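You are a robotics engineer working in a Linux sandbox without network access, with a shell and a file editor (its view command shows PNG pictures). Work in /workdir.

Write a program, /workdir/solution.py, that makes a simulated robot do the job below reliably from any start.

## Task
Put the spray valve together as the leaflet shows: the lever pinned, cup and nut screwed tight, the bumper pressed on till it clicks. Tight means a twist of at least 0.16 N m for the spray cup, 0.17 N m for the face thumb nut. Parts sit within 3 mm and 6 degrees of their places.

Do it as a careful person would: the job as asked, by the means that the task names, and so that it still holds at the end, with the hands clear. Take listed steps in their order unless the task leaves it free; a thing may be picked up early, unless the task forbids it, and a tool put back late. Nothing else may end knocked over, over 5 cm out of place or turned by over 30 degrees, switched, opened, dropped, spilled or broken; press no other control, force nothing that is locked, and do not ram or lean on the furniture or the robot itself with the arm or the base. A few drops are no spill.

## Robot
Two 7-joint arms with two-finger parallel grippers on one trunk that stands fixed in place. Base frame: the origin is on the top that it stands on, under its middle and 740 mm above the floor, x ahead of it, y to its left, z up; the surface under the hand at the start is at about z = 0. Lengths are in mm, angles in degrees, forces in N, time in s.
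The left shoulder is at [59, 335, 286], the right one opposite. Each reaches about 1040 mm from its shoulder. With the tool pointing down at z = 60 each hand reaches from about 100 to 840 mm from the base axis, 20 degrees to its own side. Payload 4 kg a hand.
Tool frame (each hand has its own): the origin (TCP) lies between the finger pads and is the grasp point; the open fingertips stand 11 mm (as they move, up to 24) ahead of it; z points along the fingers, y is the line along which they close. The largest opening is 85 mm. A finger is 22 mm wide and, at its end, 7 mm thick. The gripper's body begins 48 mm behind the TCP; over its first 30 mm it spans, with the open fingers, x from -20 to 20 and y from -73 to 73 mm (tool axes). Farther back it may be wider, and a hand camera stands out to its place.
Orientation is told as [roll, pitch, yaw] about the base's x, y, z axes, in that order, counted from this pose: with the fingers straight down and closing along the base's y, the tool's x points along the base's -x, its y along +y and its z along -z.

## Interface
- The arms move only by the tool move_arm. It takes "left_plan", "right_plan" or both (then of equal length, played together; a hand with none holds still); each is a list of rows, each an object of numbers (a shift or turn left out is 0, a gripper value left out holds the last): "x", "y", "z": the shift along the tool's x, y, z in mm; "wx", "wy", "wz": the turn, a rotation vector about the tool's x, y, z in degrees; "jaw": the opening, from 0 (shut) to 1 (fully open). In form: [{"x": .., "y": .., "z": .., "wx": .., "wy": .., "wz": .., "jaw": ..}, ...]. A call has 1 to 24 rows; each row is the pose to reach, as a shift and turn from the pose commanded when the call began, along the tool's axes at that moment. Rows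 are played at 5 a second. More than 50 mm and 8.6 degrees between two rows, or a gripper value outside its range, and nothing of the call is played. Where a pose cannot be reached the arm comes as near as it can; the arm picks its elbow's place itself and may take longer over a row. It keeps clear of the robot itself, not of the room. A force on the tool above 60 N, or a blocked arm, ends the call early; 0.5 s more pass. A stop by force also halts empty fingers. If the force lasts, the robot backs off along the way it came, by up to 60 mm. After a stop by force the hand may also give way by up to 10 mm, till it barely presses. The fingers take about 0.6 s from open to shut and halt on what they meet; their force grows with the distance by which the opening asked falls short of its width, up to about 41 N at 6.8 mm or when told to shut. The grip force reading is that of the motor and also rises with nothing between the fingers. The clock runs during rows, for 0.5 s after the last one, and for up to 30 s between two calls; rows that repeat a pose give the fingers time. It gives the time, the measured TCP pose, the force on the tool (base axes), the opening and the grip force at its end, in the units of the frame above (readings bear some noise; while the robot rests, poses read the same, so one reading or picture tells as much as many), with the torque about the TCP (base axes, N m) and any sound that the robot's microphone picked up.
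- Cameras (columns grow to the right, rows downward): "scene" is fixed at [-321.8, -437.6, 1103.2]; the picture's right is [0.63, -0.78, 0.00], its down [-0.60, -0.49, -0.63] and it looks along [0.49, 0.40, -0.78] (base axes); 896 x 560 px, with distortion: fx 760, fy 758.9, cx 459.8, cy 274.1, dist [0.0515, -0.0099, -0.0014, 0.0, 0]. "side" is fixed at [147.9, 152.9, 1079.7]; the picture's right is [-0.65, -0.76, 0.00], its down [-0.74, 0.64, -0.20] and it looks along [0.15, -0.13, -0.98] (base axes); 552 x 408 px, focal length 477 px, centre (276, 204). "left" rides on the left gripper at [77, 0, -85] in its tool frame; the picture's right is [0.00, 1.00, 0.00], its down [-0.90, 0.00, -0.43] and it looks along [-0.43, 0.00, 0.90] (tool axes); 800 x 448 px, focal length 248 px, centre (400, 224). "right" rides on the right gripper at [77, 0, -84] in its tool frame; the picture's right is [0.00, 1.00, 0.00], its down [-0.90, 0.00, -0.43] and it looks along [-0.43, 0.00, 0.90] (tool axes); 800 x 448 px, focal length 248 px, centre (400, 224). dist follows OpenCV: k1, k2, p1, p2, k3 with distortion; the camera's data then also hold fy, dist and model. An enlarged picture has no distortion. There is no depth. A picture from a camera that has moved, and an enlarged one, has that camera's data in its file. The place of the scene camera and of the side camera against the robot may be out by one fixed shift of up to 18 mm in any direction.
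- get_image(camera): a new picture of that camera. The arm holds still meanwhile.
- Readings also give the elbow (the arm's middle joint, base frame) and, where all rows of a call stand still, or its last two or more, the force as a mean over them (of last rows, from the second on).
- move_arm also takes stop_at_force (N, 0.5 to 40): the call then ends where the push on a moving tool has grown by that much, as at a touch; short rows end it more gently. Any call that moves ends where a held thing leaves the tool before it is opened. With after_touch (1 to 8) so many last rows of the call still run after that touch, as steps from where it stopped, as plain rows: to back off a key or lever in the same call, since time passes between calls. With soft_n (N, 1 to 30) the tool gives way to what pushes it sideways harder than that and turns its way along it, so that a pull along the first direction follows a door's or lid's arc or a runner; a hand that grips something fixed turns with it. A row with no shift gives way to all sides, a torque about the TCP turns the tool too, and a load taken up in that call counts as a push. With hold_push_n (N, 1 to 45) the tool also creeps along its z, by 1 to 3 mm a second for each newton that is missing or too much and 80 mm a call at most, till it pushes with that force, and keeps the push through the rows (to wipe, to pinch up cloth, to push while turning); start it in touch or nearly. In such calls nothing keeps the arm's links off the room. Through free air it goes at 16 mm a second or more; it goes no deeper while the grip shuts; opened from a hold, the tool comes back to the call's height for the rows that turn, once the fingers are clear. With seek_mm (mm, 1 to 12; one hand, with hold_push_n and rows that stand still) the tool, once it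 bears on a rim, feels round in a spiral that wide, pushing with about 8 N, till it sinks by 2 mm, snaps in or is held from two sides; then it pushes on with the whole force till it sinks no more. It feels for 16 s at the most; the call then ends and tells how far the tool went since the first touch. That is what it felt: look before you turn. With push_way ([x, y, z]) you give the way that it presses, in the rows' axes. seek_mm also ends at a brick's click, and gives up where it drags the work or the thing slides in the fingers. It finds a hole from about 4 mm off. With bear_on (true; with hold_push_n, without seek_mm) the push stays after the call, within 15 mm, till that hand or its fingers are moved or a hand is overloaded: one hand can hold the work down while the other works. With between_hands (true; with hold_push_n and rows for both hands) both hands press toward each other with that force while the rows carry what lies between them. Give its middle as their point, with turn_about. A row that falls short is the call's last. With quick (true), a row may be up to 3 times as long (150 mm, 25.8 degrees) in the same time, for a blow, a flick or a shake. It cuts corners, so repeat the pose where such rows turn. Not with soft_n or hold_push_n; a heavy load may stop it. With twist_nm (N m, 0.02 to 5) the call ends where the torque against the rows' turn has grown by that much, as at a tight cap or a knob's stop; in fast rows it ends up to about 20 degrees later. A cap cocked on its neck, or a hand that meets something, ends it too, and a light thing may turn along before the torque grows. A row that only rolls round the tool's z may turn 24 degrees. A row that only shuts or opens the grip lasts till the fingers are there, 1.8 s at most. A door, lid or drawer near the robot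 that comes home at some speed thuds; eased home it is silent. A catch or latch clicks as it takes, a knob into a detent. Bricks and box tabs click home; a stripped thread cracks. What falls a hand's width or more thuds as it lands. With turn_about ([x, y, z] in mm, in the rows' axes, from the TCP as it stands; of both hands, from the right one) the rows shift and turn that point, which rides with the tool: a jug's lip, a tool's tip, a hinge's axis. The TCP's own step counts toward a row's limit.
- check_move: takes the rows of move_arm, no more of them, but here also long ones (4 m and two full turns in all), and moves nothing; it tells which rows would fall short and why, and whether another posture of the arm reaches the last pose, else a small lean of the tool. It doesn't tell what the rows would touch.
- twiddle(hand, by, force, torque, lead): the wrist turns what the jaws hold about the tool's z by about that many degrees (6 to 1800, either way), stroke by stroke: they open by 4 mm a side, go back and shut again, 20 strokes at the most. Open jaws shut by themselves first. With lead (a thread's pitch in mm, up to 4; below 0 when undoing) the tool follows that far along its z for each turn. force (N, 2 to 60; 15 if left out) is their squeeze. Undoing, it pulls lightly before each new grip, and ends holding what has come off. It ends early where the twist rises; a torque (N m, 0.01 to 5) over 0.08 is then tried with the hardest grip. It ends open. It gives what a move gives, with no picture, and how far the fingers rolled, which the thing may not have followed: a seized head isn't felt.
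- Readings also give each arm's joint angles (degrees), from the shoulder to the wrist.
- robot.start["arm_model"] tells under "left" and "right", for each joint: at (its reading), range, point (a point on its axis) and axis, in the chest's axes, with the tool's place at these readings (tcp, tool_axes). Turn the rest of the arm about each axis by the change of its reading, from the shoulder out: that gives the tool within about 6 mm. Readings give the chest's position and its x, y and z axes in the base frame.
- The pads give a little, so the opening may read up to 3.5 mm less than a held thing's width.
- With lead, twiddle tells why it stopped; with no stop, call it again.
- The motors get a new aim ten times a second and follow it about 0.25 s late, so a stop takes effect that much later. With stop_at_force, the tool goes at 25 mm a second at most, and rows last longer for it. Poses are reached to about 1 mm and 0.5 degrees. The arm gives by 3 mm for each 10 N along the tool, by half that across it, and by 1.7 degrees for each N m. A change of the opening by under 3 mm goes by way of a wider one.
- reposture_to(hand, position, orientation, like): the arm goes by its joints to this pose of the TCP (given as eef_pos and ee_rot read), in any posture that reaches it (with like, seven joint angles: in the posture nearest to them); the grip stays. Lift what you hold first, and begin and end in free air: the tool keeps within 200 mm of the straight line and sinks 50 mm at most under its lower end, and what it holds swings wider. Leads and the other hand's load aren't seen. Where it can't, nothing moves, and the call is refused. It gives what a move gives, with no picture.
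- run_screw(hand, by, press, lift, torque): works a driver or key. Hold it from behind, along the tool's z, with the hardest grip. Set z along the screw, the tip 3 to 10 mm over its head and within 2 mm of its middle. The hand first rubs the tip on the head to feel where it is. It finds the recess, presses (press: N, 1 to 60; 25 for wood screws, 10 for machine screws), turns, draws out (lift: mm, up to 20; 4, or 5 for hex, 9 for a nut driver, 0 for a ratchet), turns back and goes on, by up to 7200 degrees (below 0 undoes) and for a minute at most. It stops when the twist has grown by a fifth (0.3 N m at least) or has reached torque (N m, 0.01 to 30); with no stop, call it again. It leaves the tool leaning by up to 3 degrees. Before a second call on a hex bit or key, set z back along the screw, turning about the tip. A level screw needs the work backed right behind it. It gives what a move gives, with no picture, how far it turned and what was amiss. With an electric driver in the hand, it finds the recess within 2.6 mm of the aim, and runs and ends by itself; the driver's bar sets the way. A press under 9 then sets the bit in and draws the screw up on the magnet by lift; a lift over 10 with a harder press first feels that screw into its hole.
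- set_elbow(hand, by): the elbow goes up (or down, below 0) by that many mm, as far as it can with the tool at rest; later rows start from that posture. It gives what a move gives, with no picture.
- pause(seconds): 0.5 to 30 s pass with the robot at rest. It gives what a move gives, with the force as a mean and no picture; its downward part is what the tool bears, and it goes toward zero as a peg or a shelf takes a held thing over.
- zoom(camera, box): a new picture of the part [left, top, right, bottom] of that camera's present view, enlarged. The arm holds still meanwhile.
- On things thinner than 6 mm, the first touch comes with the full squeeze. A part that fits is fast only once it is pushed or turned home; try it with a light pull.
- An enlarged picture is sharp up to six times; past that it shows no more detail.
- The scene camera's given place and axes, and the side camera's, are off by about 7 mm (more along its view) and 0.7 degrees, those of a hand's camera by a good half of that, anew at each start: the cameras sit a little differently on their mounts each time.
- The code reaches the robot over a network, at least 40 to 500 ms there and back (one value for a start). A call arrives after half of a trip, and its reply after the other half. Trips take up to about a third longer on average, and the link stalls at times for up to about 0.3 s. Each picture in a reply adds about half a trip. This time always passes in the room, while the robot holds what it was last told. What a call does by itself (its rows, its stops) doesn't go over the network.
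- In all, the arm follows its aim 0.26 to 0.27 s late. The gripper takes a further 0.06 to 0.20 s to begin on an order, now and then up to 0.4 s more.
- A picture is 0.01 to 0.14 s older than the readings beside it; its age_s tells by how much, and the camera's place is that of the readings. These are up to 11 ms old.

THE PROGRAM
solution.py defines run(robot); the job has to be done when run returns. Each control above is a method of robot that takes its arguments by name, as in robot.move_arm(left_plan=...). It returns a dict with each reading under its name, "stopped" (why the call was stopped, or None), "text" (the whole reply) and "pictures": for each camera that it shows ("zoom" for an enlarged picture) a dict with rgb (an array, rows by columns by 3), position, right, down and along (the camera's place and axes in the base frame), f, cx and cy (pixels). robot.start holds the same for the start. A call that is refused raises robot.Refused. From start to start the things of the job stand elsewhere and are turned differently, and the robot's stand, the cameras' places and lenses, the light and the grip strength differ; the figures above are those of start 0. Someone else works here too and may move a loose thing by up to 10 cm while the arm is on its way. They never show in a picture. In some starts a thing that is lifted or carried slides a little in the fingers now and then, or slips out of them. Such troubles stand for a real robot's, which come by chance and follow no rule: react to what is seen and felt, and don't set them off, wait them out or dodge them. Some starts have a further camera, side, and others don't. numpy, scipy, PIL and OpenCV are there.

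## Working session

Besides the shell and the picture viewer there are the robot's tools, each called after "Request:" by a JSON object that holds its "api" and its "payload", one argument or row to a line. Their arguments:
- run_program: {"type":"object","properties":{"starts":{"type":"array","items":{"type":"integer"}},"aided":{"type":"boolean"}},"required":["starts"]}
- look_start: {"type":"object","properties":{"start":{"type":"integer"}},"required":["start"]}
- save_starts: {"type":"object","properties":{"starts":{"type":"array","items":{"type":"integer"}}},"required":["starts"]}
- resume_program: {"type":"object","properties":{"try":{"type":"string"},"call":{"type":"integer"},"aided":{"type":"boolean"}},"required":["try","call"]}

Start 0 reads:
time_s: 0.0
left_eef_pos: [487.5, 239.8, 310.7]
left_ee_rot: [0.0, 0.0, 0.0]
left_contact_force: [-0.2, -0.1, -0.4]
left_torque: [0.0, 0.01, 0.02]
left_gripper_width: 85.3
left_grasp_force: 0.0
left_joint angles: [-15.3, 22.7, -40.2, 83.1, 14.7, 79.5, 154.6]
left_elbow: [210.4, 375.2, 675.9]
right_eef_pos: [425.6, -173.6, 350.4]
right_ee_rot: [0.0, 0.0, 0.0]
right_contact_force: [0.2, 0.5, -0.3]
right_torque: [-0.06, 0.0, -0.01]
right_gripper_width: 85.4
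right_grasp_force: 0.0
right_joint angles: [-14.7, 18.3, -52.3, 84.0, 14.5, 84.8, 142.5]
right_elbow: [183.4, -370.0, 687.4]
chest position: [-0.1, -0.1, 285.7]
chest axes: [[1.0, 0.0004, 0.0], [-0.0004, 1.0, 0.0], [0.0, 0.0, 1.0]]
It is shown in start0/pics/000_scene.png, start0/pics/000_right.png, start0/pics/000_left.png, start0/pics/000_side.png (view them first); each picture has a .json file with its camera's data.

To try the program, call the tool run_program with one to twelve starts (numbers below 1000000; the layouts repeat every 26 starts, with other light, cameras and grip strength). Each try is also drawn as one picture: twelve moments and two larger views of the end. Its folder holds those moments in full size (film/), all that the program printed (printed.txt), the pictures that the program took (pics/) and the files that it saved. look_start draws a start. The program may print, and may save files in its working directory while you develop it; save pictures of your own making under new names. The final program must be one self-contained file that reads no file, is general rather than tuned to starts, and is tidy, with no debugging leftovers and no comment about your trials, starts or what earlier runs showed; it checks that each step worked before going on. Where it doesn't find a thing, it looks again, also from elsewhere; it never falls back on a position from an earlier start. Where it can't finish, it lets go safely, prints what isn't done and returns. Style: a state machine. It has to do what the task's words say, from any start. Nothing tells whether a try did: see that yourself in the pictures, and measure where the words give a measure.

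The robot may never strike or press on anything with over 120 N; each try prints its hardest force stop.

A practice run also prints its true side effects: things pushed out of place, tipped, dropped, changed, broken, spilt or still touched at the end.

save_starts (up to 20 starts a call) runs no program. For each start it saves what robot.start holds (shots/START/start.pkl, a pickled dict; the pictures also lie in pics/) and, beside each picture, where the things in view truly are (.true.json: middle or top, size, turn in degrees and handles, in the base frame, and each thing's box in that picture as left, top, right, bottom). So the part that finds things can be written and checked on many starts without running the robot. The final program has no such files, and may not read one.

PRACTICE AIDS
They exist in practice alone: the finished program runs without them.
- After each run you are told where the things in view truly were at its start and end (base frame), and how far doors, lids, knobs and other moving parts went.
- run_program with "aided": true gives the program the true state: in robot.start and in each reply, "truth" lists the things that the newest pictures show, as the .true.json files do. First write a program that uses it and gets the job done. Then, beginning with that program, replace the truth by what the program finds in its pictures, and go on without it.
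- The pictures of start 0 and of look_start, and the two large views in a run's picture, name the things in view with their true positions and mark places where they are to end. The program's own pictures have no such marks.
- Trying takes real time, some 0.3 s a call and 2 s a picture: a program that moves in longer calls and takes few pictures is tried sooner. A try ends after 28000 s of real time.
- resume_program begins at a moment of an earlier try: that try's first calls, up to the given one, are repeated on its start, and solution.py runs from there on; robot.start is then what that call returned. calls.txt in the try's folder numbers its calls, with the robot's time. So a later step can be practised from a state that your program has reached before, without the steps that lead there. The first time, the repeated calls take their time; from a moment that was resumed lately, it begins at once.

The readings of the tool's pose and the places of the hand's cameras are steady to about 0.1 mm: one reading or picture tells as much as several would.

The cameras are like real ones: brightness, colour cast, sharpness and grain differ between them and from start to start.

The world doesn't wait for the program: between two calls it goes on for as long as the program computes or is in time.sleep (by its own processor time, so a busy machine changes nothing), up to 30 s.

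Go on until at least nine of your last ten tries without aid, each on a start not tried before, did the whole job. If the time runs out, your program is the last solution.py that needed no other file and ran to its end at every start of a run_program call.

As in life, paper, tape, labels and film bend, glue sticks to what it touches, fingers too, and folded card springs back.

```bash
cd /workdir; ls -laR . | head -50; nproc; free -g; python3 -V; python3 -c "import cv2, scipy, numpy; print(cv2.__version__, scipy.__version__, numpy.__version__)"; pip list 2>/dev/null
```

```text
.:
total 16
drwxr-xr-x  4 agent agent 4096 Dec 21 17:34 .
drwxr-xr-x 22 root  root  4096 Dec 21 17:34 ..
drwxr-xr-x  2 agent agent 4096 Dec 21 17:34 pics
drwxr-xr-x  3 agent agent 4096 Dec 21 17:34 start0

./pics:
total 8
drwxr-xr-x 2 agent agent 4096 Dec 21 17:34 .
drwxr-xr-x 4 agent agent 4096 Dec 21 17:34 ..

./start0:
total 12
drwxr-xr-x 3 agent agent 4096 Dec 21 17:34 .
drwxr-xr-x 4 agent agent 4096 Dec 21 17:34 ..
drwxr-xr-x 2 agent agent 4096 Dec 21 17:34 pics

./start0/pics:
total 1976
drwxr-xr-x 2 agent agent   4096 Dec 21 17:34 .
drwxr-xr-x 3 agent agent   4096 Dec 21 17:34 ..
-rw-r--r-- 1 agent agent    190 Jan  1  1970 000_left.json
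-rw-r--r-- 1 agent agent 445417 Jan  1  1970 000_left.png
-rw-r--r-- 1 agent agent    193 Jan  1  1970 000_right.json
-rw-r--r-- 1 agent agent 464822 Jan  1  1970 000_right.png
-rw-r--r-- 1 agent agent    272 Jan  1  1970 000_scene.json
-rw-r--r-- 1 agent agent 723960 Jan  1  1970 000_scene.png
-rw-r--r-- 1 agent agent    197 Jan  1  1970 000_side.json
-rw-r--r-- 1 agent agent 358054 Jan  1  1970 000_side.png
2
               total        used        free      shared  buff/cache   available
Mem:               3           0           3           0           0           3
Swap:              0           0           0
Python 3.13.15
4.12.0 1.16.1 2.3.5
```

View /workdir/start0/pics/000_scene.png

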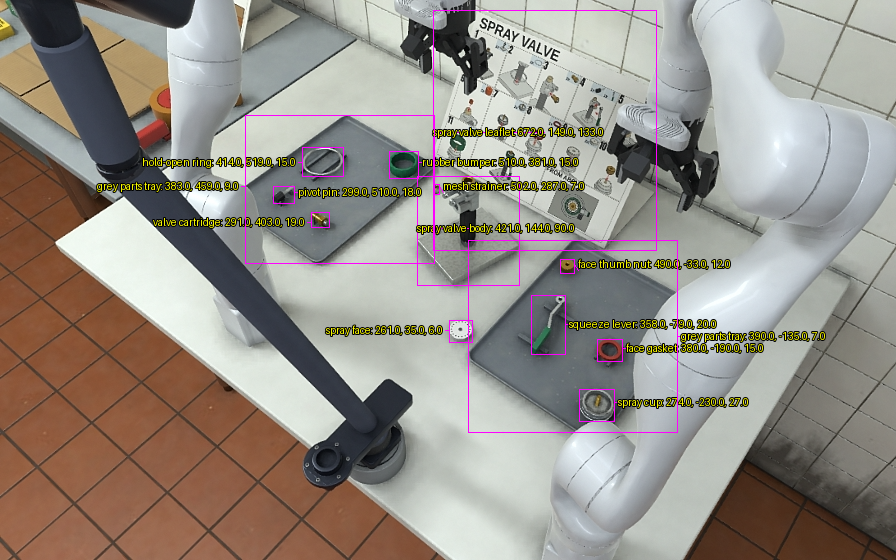

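View /workdir/start0/pics/000_right.png

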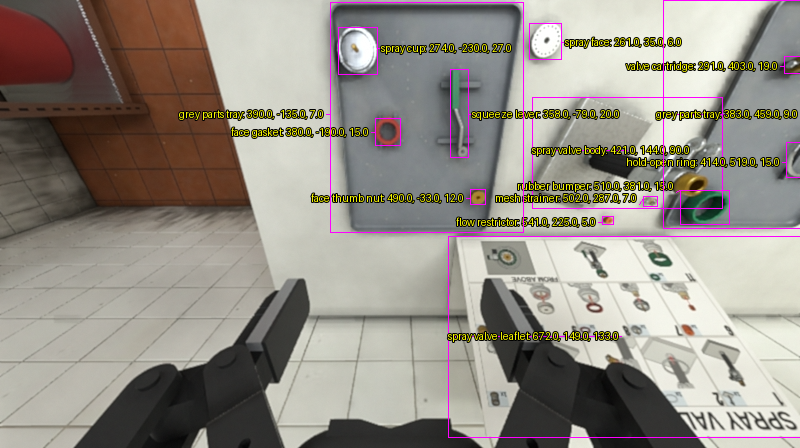

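View /workdir/start0/pics/000_left.png

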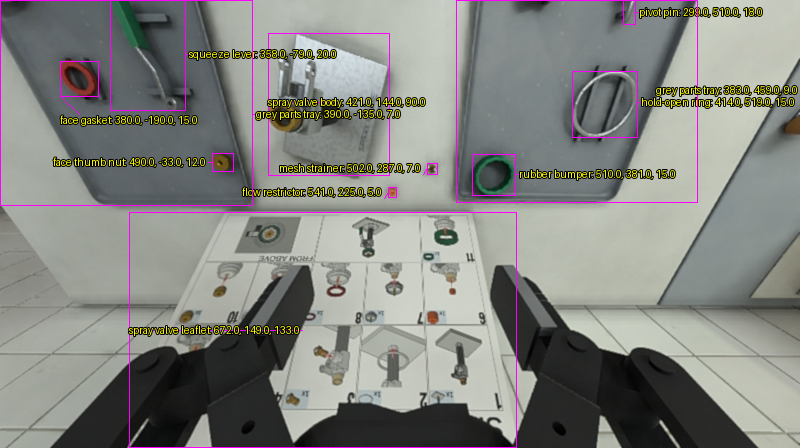

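View /workdir/start0/pics/000_side.png

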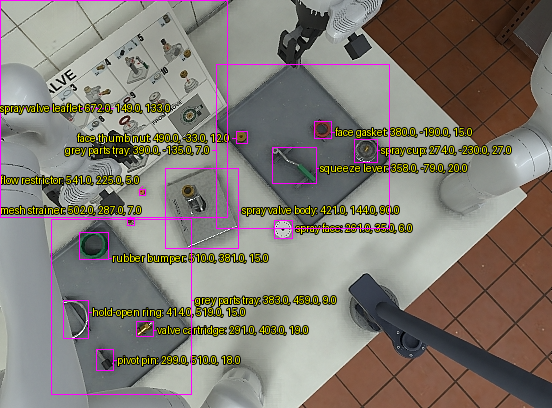

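```bash
cd /workdir; cat start0/pics/*.json; cat > solution.py <<'EOF'
import numpy as np, pickle
def run(robot):
    s = robot.start
    for k,v in s.items():
        if k not in ('pictures',):
            print(k, ':', v)
    print([a for a in dir(robot) if not a.startswith('__')])
    for b in ([430,0,680,250],[440,10,560,130],[530,40,660,170],[430,100,560,220],[520,130,650,250],[410,170,530,290],[240,110,440,270],[460,230,680,440]):
        r = robot.zoom(camera='scene', box=b)
        p = r['pictures']['zoom']
        print({k:(v if k!='rgb' else v.shape) for k,v in p.items()})
    print(r['text'])
EOF
```

```text
{"position": [410.7, 240.0, 395.5], "right": [0.0002, 1.0, 0.0], "down": [0.9026, -0.0003, 0.4305], "along": [0.4305, -0.0001, -0.9026], "f": 248.1, "cx": 400.0, "cy": 224.0, "age_s": 0.037}{"position": [349.7, -173.6, 434.6], "right": [0.0003, 1.0, 0.0003], "down": [0.9025, -0.0004, 0.4305], "along": [0.4305, 0.0001, -0.9025], "f": 248.1, "cx": 400.0, "cy": 224.0, "age_s": 0.025}{"position": [-321.8, -437.6, 1103.2], "right": [0.6258, -0.78, 0.0], "down": [-0.6047, -0.4851, -0.6317], "along": [0.4927, 0.3953, -0.7752], "f": 760.0, "cx": 459.8, "cy": 274.1, "fy": 758.9, "dist": [0.0515, -0.0099, -0.0014, 0.0, 0], "model": "radial", "age_s": 0.047}{"position": [147.9, 152.9, 1079.7], "right": [-0.6498, -0.7601, 0.0], "down": [-0.7442, 0.6363, -0.2034], "along": [0.1546, -0.1322, -0.9791], "f": 477.2, "cx": 276.0, "cy": 204.0, "age_s": 0.095}
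```

Request:
{"api": "run_program", "payload": {
  "starts": [0],
  "aided": true
}}

```text
start 0: the program ran to its end; ended at 1 s after 8 calls; force stops 0; side effects: none; picture: runs/001_start0/film.png
truly, at the start (base frame, mm): spray valve body middle [421.0, 144.0, 90.0], turned 163.0 degrees; hold-open ring middle [414.0, 519.0, 15.0], turned -91.0 degrees; valve cartridge middle [291.0, 403.0, 19.0], turned -1.0 degrees; squeeze lever middle [358.0, -79.0, 20.0], turned -90.0 degrees; pivot pin middle [299.0, 510.0, 18.0], turned -91.0 degrees; mesh strainer middle [502.0, 287.0, 7.0], turned 71.0 degrees; flow restrictor middle [541.0, 225.0, 5.0], turned 80.0 degrees; face gasket middle [380.0, -190.0, 15.0], turned -90.0 degrees; spray face middle [261.0, 35.0, 6.0], turned -53.0 degrees; spray cup middle [274.0, -230.0, 27.0], turned -7.0 degrees; face thumb nut middle [490.0, -33.0, 12.0], turned -107.0 degrees; rubber bumper middle [510.0, 381.0, 15.0], turned -46.0 degrees; spray valve leaflet middle [672.0, 149.0, 133.0], turned -90.0 degrees; grey parts tray middle [390.0, -135.0, 7.0], turned -90.0 degrees; grey parts tray middle [383.0, 459.0, 9.0], turned -91.0 degrees
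truly, at the end (base frame, mm): spray valve body middle [421.0, 144.0, 90.0], turned 163.0 degrees; hold-open ring middle [414.0, 519.0, 15.0], turned -91.0 degrees; valve cartridge middle [291.0, 403.0, 19.0], turned -1.0 degrees; squeeze lever middle [358.0, -79.0, 20.0], turned -90.0 degrees; pivot pin middle [299.0, 510.0, 18.0], turned -91.0 degrees; mesh strainer middle [502.0, 287.0, 7.0], turned 71.0 degrees; flow restrictor middle [541.0, 225.0, 5.0], turned 80.0 degrees; face gasket middle [380.0, -190.0, 15.0], turned -90.0 degrees; spray face middle [261.0, 35.0, 6.0], turned -53.0 degrees; spray cup middle [274.0, -230.0, 27.0], turned -7.0 degrees; face thumb nut middle [490.0, -33.0, 12.0], turned -107.0 degrees; rubber bumper middle [510.0, 381.0, 15.0], turned -46.0 degrees; spray valve leaflet middle [672.0, 149.0, 133.0], turned -90.0 degrees; grey parts tray middle [390.0, -135.0, 7.0], turned -90.0 degrees; grey parts tray middle [383.0, 459.0, 9.0], turned -91.0 degrees
[[0.0, 0.0, 1.0], [0.2533, 0.9674, 0.0], [-0.304, 0.0796, -0.9494], [-0.5719, 0.7817, 0.2487], [-0.7897, -0.6067, 0.0912], [-0.6093, 0.793, 0.0001], [-0.0001, -0.0002, 1.0]], 'slides': [False, False, False, False, False, False, False], 'tcp': [425.7, -173.8, 64.5], 'tool_axes': [[-1.0, -0.0004, -0.0001], [-0.0004, 1.0, 0.0002], [0.0001, 0.0002, -1.0]]}}
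['Refused', '_answer', '_n', 'start']
{'position': array([-321.8, -437.6, 1103.2]), 'right': array([ 0.6258, -0.78  ,  0.    ]), 'down': array([-0.6047, -0.4851, -0.6317]), 'along': array([ 0.4927,  0.3953, -0.7752]), 'f': 1723.4, 'cx': 233.1, 'cy': 617.4, 'age_s': 0.101, 'rgb': (563, 896, 3)}
{'position': array([-321.8, -437.6, 1103.2]), 'right': array([ 0.6258, -0.78  ,  0.    ]), 'down': array([-0.6047, -0.4851, -0.6317]), 'along': array([ 0.4927,  0.3953, -0.7752]), 'f': 3604.5, 'cx': 258.0, 'cy': 1244.9, 'age_s': 0.068, 'rgb': (563, 896, 3)}
{'position': array([-321.8, -437.6, 1103.2]), 'right': array([ 0.6258, -0.78  ,  0.    ]), 'down': array([-0.6047, -0.4851, -0.6317]), 'along': array([ 0.4927,  0.3953, -0.7752]), 'f': 3310.6, 'cx': -138.1, 'cy': 1014.5, 'age_s': 0.091, 'rgb': (563, 896, 3)}
{'position': array([-321.8, -437.6, 1103.2]), 'right': array([ 0.6258, -0.78  ,  0.    ]), 'down': array([-0.6047, -0.4851, -0.6317]), 'along': array([ 0.4927,  0.3953, -0.7752]), 'f': 3579.8, 'cx': 282.4, 'cy': 818.0, 'age_s': 0.048, 'rgb': (563, 896, 3)}
{'position': array([-321.8, -437.6, 1103.2]), 'right': array([ 0.6258, -0.78  ,  0.    ]), 'down': array([-0.6047, -0.4851, -0.6317]), 'along': array([ 0.4927,  0.3953, -0.7752]), 'f': 3572.5, 'cx': -138.9, 'cy': 676.1, 'age_s': 0.072, 'rgb': (563, 896, 3)}
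{'position': array([-321.8, -437.6, 1103.2]), 'right': array([ 0.6258, -0.78  ,  0.    ]), 'down': array([-0.6047, -0.4851, -0.6317]), 'along': array([ 0.4927,  0.3953, -0.7752]), 'f': 3565.2, 'cx': 400.0, 'cy': 488.3, 'age_s': 0.095, 'rgb': (563, 896, 3)}
{'position': array([-321.8, -437.6, 1103.2]), 'right': array([ 0.6258, -0.78  ,  0.    ]), 'down': array([-0.6047, -0.4851, -0.6317]), 'along': array([ 0.4927,  0.3953, -0.7752]), 'f': 2678.9, 'cx': 868.5, 'cy': 577.2, 'age_s': 0.109, 'rgb': (563, 896, 3)}
{'position': array([-321.8, -437.6, 1103.2]), 'right': array([ 0.6258, -0.78  ,  0.    ]), 'down': array([-0.6047, -0.4851, -0.6317]), 'along': array([ 0.4927,  0.3953, -0.7752]), 'f': 2037.8, 'cx': 153.7, 'cy': 118.2, 'age_s': 0.076, 'rgb': (563, 896, 3)}
2.68 times; it has an f, cx and cy of its own
```

Request:
{"api": "save_starts", "payload": {
  "starts": [0,1,2,3,4,5,6,7,8,9,10,11,12]
}}

```text
shots/0: start.pkl, pics/000_scene.true.json, pics/000_right.true.json, pics/000_left.true.json, pics/000_side.true.json
shots/1: start.pkl, pics/000_scene.true.json, pics/000_right.true.json, pics/000_left.true.json, pics/000_side.true.json
shots/2: start.pkl, pics/000_scene.true.json, pics/000_right.true.json, pics/000_left.true.json, pics/000_side.true.json
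shots/3: start.pkl, pics/000_scene.true.json, pics/000_right.true.json, pics/000_left.true.json, pics/000_side.true.json
shots/4: start.pkl, pics/000_scene.true.json, pics/000_right.true.json, pics/000_left.true.json, pics/000_side.true.json
shots/5: start.pkl, pics/000_scene.true.json, pics/000_right.true.json, pics/000_left.true.json, pics/000_side.true.json
shots/6: start.pkl, pics/000_scene.true.json, pics/000_right.true.json, pics/000_left.true.json, pics/000_side.true.json
shots/7: start.pkl, pics/000_scene.true.json, pics/000_right.true.json, pics/000_left.true.json, pics/000_side.true.json
shots/8: start.pkl, pics/000_scene.true.json, pics/000_right.true.json, pics/000_left.true.json, pics/000_side.true.json
shots/9: start.pkl, pics/000_scene.true.json, pics/000_right.true.json, pics/000_left.true.json, pics/000_side.true.json
shots/10: start.pkl, pics/000_scene.true.json, pics/000_right.true.json, pics/000_left.true.json, pics/000_side.true.json
shots/11: start.pkl, pics/000_scene.true.json, pics/000_right.true.json, pics/000_left.true.json, pics/000_side.true.json
shots/12: start.pkl, pics/000_scene.true.json, pics/000_right.true.json, pics/000_left.true.json, pics/000_side.true.json
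```

```bash
cd /workdir; ls -R runs/001_start0; cat runs/001_start0/printed.txt; cat runs/001_start0/calls.txt; cat shots/0/pics/000_scene.true.json
```

```text
runs/001_start0:
calls.txt
film
film.png
pics
printed.txt
solution.py

runs/001_start0/film:
00_0s.png
01_0s.png
02_0s.png
03_0s.png
04_0s.png
05_0s.png
06_1s.png
07_1s.png
08_1s.png
09_1s.png
10_1s.png
11_1s.png

runs/001_start0/pics:
000_left.json
000_left.png
000_right.json
000_right.png
000_scene.json
000_scene.png
000_side.json
000_side.png
001_zoom.json
001_zoom.png
002_zoom.json
002_zoom.png
003_zoom.json
003_zoom.png
004_zoom.json
004_zoom.png
005_zoom.json
005_zoom.png
006_zoom.json
006_zoom.png
007_zoom.json
007_zoom.png
008_zoom.json
008_zoom.png
stopped : None
text : time_s: 0.0
left_eef_pos: [487.5, 239.8, 310.7]
left_ee_rot: [0.0, 0.0, 0.0]
left_contact_force: [-0.2, -0.1, -0.4]
left_torque: [0.0, 0.01, 0.02]
left_gripper_width: 85.3
left_grasp_force: 0.0
left_joint angles: [-15.3, 22.7, -40.2, 83.1, 14.7, 79.5, 154.6]
left_elbow: [210.4, 375.2, 675.9]
right_eef_pos: [425.6, -173.6, 350.4]
right_ee_rot: [0.0, 0.0, 0.0]
right_contact_force: [0.2, 0.5, -0.3]
right_torque: [-0.06, 0.0, -0.01]
right_gripper_width: 85.4
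right_grasp_force: 0.0
right_joint angles: [-14.7, 18.3, -52.3, 84.0, 14.5, 84.8, 142.5]
right_elbow: [183.4, -370.0, 687.4]
chest position: [-0.1, -0.1, 285.7]
chest axes: [[1.0, 0.0004, 0.0], [-0.0004, 1.0, 0.0], [0.0, 0.0, 1.0]]
time_s : 0.0
left_eef_pos : [487.5, 239.8, 310.7]
left_ee_rot : [0.0, 0.0, 0.0]
left_contact_force : [-0.2, -0.1, -0.4]
left_torque : [0.0, 0.01, 0.02]
left_gripper_width : 85.3
left_grasp_force : 0.0
left_joint angles : [-15.3, 22.7, -40.2, 83.1, 14.7, 79.5, 154.6]
left_elbow : [210.4, 375.2, 675.9]
right_eef_pos : [425.6, -173.6, 350.4]
right_ee_rot : [0.0, 0.0, 0.0]
right_contact_force : [0.2, 0.5, -0.3]
right_torque : [-0.06, 0.0, -0.01]
right_gripper_width : 85.4
right_grasp_force : 0.0
right_joint angles : [-14.7, 18.3, -52.3, 84.0, 14.5, 84.8, 142.5]
right_elbow : [183.4, -370.0, 687.4]
chest position : [-0.1, -0.1, 285.7]
chest axes : [[1.0, 0.0004, 0.0], [-0.0004, 1.0, 0.0], [0.0, 0.0, 1.0]]
truth : [{'name': 'spray valve body', 'centre': [421.0, 144.0, 90.0], 'size': [150.0, 120.0, 180.0], 'yaw': 163.0, 'tilt': 0, 'foot_top_z': [0.0, 180.0]}, {'name': 'hold-open ring', 'centre': [414.0, 519.0, 15.0], 'size': [84.0, 84.0, 5.0], 'yaw': -91.0, 'tilt': 0, 'foot_top_z': [12.0, 17.0]}, {'name': 'valve cartridge', 'centre': [291.0, 403.0, 19.0], 'size': [21.0, 21.0, 36.0], 'yaw': -1.0, 'tilt': 90, 'foot_top_z': [8.0, 30.0]}, {'name': 'squeeze lever', 'centre': [358.0, -79.0, 20.0], 'size': [35.0, 16.0, 121.0], 'yaw': -90.0, 'tilt': 90, 'foot_top_z': [12.0, 28.0]}, {'name': 'pivot pin', 'centre': [299.0, 510.0, 18.0], 'size': [16.0, 16.0, 48.0], 'yaw': -91.0, 'tilt': 90, 'foot_top_z': [10.0, 26.0]}, {'name': 'mesh strainer', 'centre': [502.0, 287.0, 7.0], 'size': [13.0, 13.0, 14.0], 'yaw': 71.0, 'tilt': 0, 'foot_top_z': [0.0, 14.0]}, {'name':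 'flow restrictor', 'centre': [541.0, 225.0, 5.0], 'size': [13.0, 13.0, 10.0], 'yaw': 80.0, 'tilt': 0, 'foot_top_z': [0.0, 10.0]}, {'name': 'face gasket', 'centre': [380.0, -190.0, 15.0], 'size': [40.0, 40.0, 6.0], 'yaw': -90.0, 'tilt': 0, 'foot_top_z': [12.0, 18.0]}, {'name': 'spray face', 'centre': [261.0, 35.0, 6.0], 'size': [40.0, 40.0, 11.0], 'yaw': -53.0, 'tilt': 0, 'foot_top_z': [0.0, 11.0]}, {'name': 'spray cup', 'centre': [274.0, -230.0, 27.0], 'size': [54.0, 54.0, 46.0], 'yaw': -7.0, 'tilt': 0, 'foot_top_z': [4.0, 50.0]}, {'name': 'face thumb nut', 'centre': [490.0, -33.0, 12.0], 'size': [25.0, 25.0, 16.0], 'yaw': -107.0, 'tilt': 0, 'foot_top_z': [4.0, 20.0]}, {'name': 'rubber bumper', 'centre': [510.0, 381.0, 15.0], 'size': [59.0, 59.0, 22.0], 'yaw': -46.0, 'tilt': 0, 'foot_top_z': [4.0, 26.0]}, {'name': 'spray valve leaflet', 'centre': [672.0, 149.0, 133.0], 'size': [420.0, 193.0, 265.0], 'yaw': -90.0, 'tilt': 0, 'foot_top_z': [0.0, 265.0]}, {'name': 'grey parts tray', 'centre': [390.0, -135.0, 7.0], 'size': [260.0, 340.0, 14.0], 'yaw': -90.0, 'tilt': 0, 'foot_top_z': [0.0, 14.0]}, {'name': 'grey parts tray', 'centre': [383.0, 459.0, 9.0], 'size': [260.0, 340.0, 18.0], 'yaw': -91.0, 'tilt': 0, 'foot_top_z': [0.0, 18.0]}]
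arm_model : {'left': {'at': [-15.31, 22.65, -40.24, 83.11, 14.66, 79.55, 154.58], 'range': [[-175.0, 175.0], [-126.0, 126.0], [-175.0, 175.0], [2.0, 145.0], [-175.0, 175.0], [-117.0, 117.0], [-175.0, 175.0]], 'point': [[60.0, 330.0, -128.3], [58.6, 335.2, 0.0], [135.0, 362.7, 194.2], [210.8, 378.4, 389.9], [393.6, 284.8, 353.7], [487.6, 240.0, 334.6], [487.6, 239.8, 167.1]], 'axis': [[0.0, 0.0, -1.0], [-0.264, 0.9645, 0.0], [0.3715, 0.1017, 0.9229], [0.3735, 0.8936, -0.2488], [0.8884, -0.4218, -0.1812], [0.4289, 0.9034, 0.0], [0.0002, -0.0001, -1.0]], 'slides': [False, False, False, False, False, False, False], 'tcp': [487.6, 239.8, 25.1], 'tool_axes': [[-1.0, -0.0005, -0.0002], [-0.0005, 1.0, -0.0001], [0.0002, -0.0001, -1.0]]}, 'right': {'at': [-14.67, 18.31, -52.31, 83.96, 14.46, 84.76, 142.49], 'range': [[-175.0, 175.0], [-126.0, 126.0], [-175.0, 175.0], [2.0, 145.0], [-175.0, 175.0], [-117.0, 117.0], [-175.0, 175.0]], 'point': [[60.0, -330.0, -128.3], [58.6, -335.2, 0.0], [121.0, -358.1, 199.8], [181.3, -369.9, 401.1], [342.2, -238.4, 383.6], [425.8, -174.0, 374.0], [425.7, -173.9, 206.5]], 'axis': [[0.0, 0.0, 1.0], [0.2533, 0.9674, 0.0], [-0.304, 0.0796, -0.9494], [-0.5719, 0.7817, 0.2487], [-0.7897, -0.6067, 0.0912], [-0.6093, 0.793, 0.0001], [-0.0001, -0.0002, 1.0]], 'slides': [False, False, False, False, False, False, False], 'tcp': [425.7, -173.8, 64.5], 'tool_axes': [[-1.0, -0.0004, -0.0001], [-0.0004, 1.0, 0.0002], [0.0001, 0.0002, -1.0]]}}
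['Refused', '_answer', '_n', 'start']
{'position': array([-321.8, -437.6, 1103.2]), 'right': array([ 0.6258, -0.78  ,  0.    ]), 'down': array([-0.6047, -0.4851, -0.6317]), 'along': array([ 0.4927,  0.3953, -0.7752]), 'f': 1723.4, 'cx': 233.1, 'cy': 617.4, 'age_s': 0.101, 'rgb': (563, 896, 3)}
{'position': array([-321.8, -437.6, 1103.2]), 'right': array([ 0.6258, -0.78  ,  0.    ]), 'down': array([-0.6047, -0.4851, -0.6317]), 'along': array([ 0.4927,  0.3953, -0.7752]), 'f': 3604.5, 'cx': 258.0, 'cy': 1244.9, 'age_s': 0.068, 'rgb': (563, 896, 3)}
{'position': array([-321.8, -437.6, 1103.2]), 'right': array([ 0.6258, -0.78  ,  0.    ]), 'down': array([-0.6047, -0.4851, -0.6317]), 'along': array([ 0.4927,  0.3953, -0.7752]), 'f': 3310.6, 'cx': -138.1, 'cy': 1014.5, 'age_s': 0.091, 'rgb': (563, 896, 3)}
{'position': array([-321.8, -437.6, 1103.2]), 'right': array([ 0.6258, -0.78  ,  0.    ]), 'down': array([-0.6047, -0.4851, -0.6317]), 'along': array([ 0.4927,  0.3953, -0.7752]), 'f': 3579.8, 'cx': 282.4, 'cy': 818.0, 'age_s': 0.048, 'rgb': (563, 896, 3)}
{'position': array([-321.8, -437.6, 1103.2]), 'right': array([ 0.6258, -0.78  ,  0.    ]), 'down': array([-0.6047, -0.4851, -0.6317]), 'along': array([ 0.4927,  0.3953, -0.7752]), 'f': 3572.5, 'cx': -138.9, 'cy': 676.1, 'age_s': 0.072, 'rgb': (563, 896, 3)}
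{'position': array([-321.8, -437.6, 1103.2]), 'right': array([ 0.6258, -0.78  ,  0.    ]), 'down': array([-0.6047, -0.4851, -0.6317]), 'along': array([ 0.4927,  0.3953, -0.7752]), 'f': 3565.2, 'cx': 400.0, 'cy': 488.3, 'age_s': 0.095, 'rgb': (563, 896, 3)}
{'position': array([-321.8, -437.6, 1103.2]), 'right': array([ 0.6258, -0.78  ,  0.    ]), 'down': array([-0.6047, -0.4851, -0.6317]), 'along': array([ 0.4927,  0.3953, -0.7752]), 'f': 2678.9, 'cx': 868.5, 'cy': 577.2, 'age_s': 0.109, 'rgb': (563, 896, 3)}
{'position': array([-321.8, -437.6, 1103.2]), 'right': array([ 0.6258, -0.78  ,  0.    ]), 'down': array([-0.6047, -0.4851, -0.6317]), 'along': array([ 0.4927,  0.3953, -0.7752]), 'f': 2037.8, 'cx': 153.7, 'cy': 118.2, 'age_s': 0.076, 'rgb': (563, 896, 3)}
2.68 times; it has an f, cx and cy of its own
1 0.1 s zoom
2 0.2 s zoom
3 0.3 s zoom
4 0.4 s zoom
5 0.5 s zoom
6 0.6 s zoom
7 0.7 s zoom
8 0.8 s zoom
{"time_s": 0.0, "things": [{"name": "spray valve body", "centre": [421.0, 144.0, 90.0], "size": [150.0, 120.0, 180.0], "yaw": 163.0, "tilt": 0, "foot_top_z": [0.0, 180.0], "box": [417, 176, 519, 285]}, {"name": "hold-open ring", "centre": [414.0, 519.0, 15.0], "size": [84.0, 84.0, 5.0], "yaw": -91.0, "tilt": 0, "foot_top_z": [12.0, 17.0], "box": [302, 147, 343, 176]}, {"name": "valve cartridge", "centre": [291.0, 403.0, 19.0], "size": [21.0, 21.0, 36.0], "yaw": -1.0, "tilt": 90, "foot_top_z": [8.0, 30.0], "box": [311, 212, 329, 227]}, {"name": "squeeze lever", "centre": [358.0, -79.0, 20.0], "size": [35.0, 16.0, 121.0], "yaw": -90.0, "tilt": 90, "foot_top_z": [12.0, 28.0], "box": [531, 295, 565, 354]}, {"name": "pivot pin", "centre": [299.0, 510.0, 18.0], "size": [16.0, 16.0, 48.0], "yaw": -91.0, "tilt": 90, "foot_top_z": [10.0, 26.0], "box": [273, 186, 294, 203]}, {"name":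 "mesh strainer", "centre": [502.0, 287.0, 7.0], "size": [13.0, 13.0, 14.0], "yaw": 71.0, "tilt": 0, "foot_top_z": [0.0, 14.0], "box": [433, 184, 439, 194]}, {"name": "flow restrictor", "centre": [541.0, 225.0, 5.0], "size": [13.0, 13.0, 10.0], "yaw": 80.0, "tilt": 0, "foot_top_z": [0.0, 10.0]}, {"name": "face gasket", "centre": [380.0, -190.0, 15.0], "size": [40.0, 40.0, 6.0], "yaw": -90.0, "tilt": 0, "foot_top_z": [12.0, 18.0], "box": [597, 339, 622, 361]}, {"name": "spray face", "centre": [261.0, 35.0, 6.0], "size": [40.0, 40.0, 11.0], "yaw": -53.0, "tilt": 0, "foot_top_z": [0.0, 11.0], "box": [449, 320, 472, 342]}, {"name": "spray cup", "centre": [274.0, -230.0, 27.0], "size": [54.0, 54.0, 46.0], "yaw": -7.0, "tilt": 0, "foot_top_z": [4.0, 50.0], "box": [579, 389, 614, 421]}, {"name": "face thumb nut", "centre": [490.0, -33.0, 12.0], "size": [25.0, 25.0, 16.0], "yaw": -107.0, "tilt": 0, "foot_top_z": [4.0, 20.0], "box": [560, 259, 574, 273]}, {"name": "rubber bumper", "centre": [510.0, 381.0, 15.0], "size": [59.0, 59.0, 22.0], "yaw": -46.0, "tilt": 0, "foot_top_z": [4.0, 26.0], "box": [389, 151, 418, 178]}, {"name": "spray valve leaflet", "centre": [672.0, 149.0, 133.0], "size": [420.0, 193.0, 265.0], "yaw": -90.0, "tilt": 0, "foot_top_z": [0.0, 265.0], "box": [433, 10, 656, 250]}, {"name": "grey parts tray", "centre": [390.0, -135.0, 7.0], "size": [260.0, 340.0, 14.0], "yaw": -90.0, "tilt": 0, "foot_top_z": [0.0, 14.0], "box": [468, 240, 677, 432]}, {"name": "grey parts tray", "centre": [383.0, 459.0, 9.0], "size": [260.0, 340.0, 18.0], "yaw": -91.0, "tilt": 0, "foot_top_z": [0.0, 18.0], "box": [245, 115, 434, 263]}]}
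```

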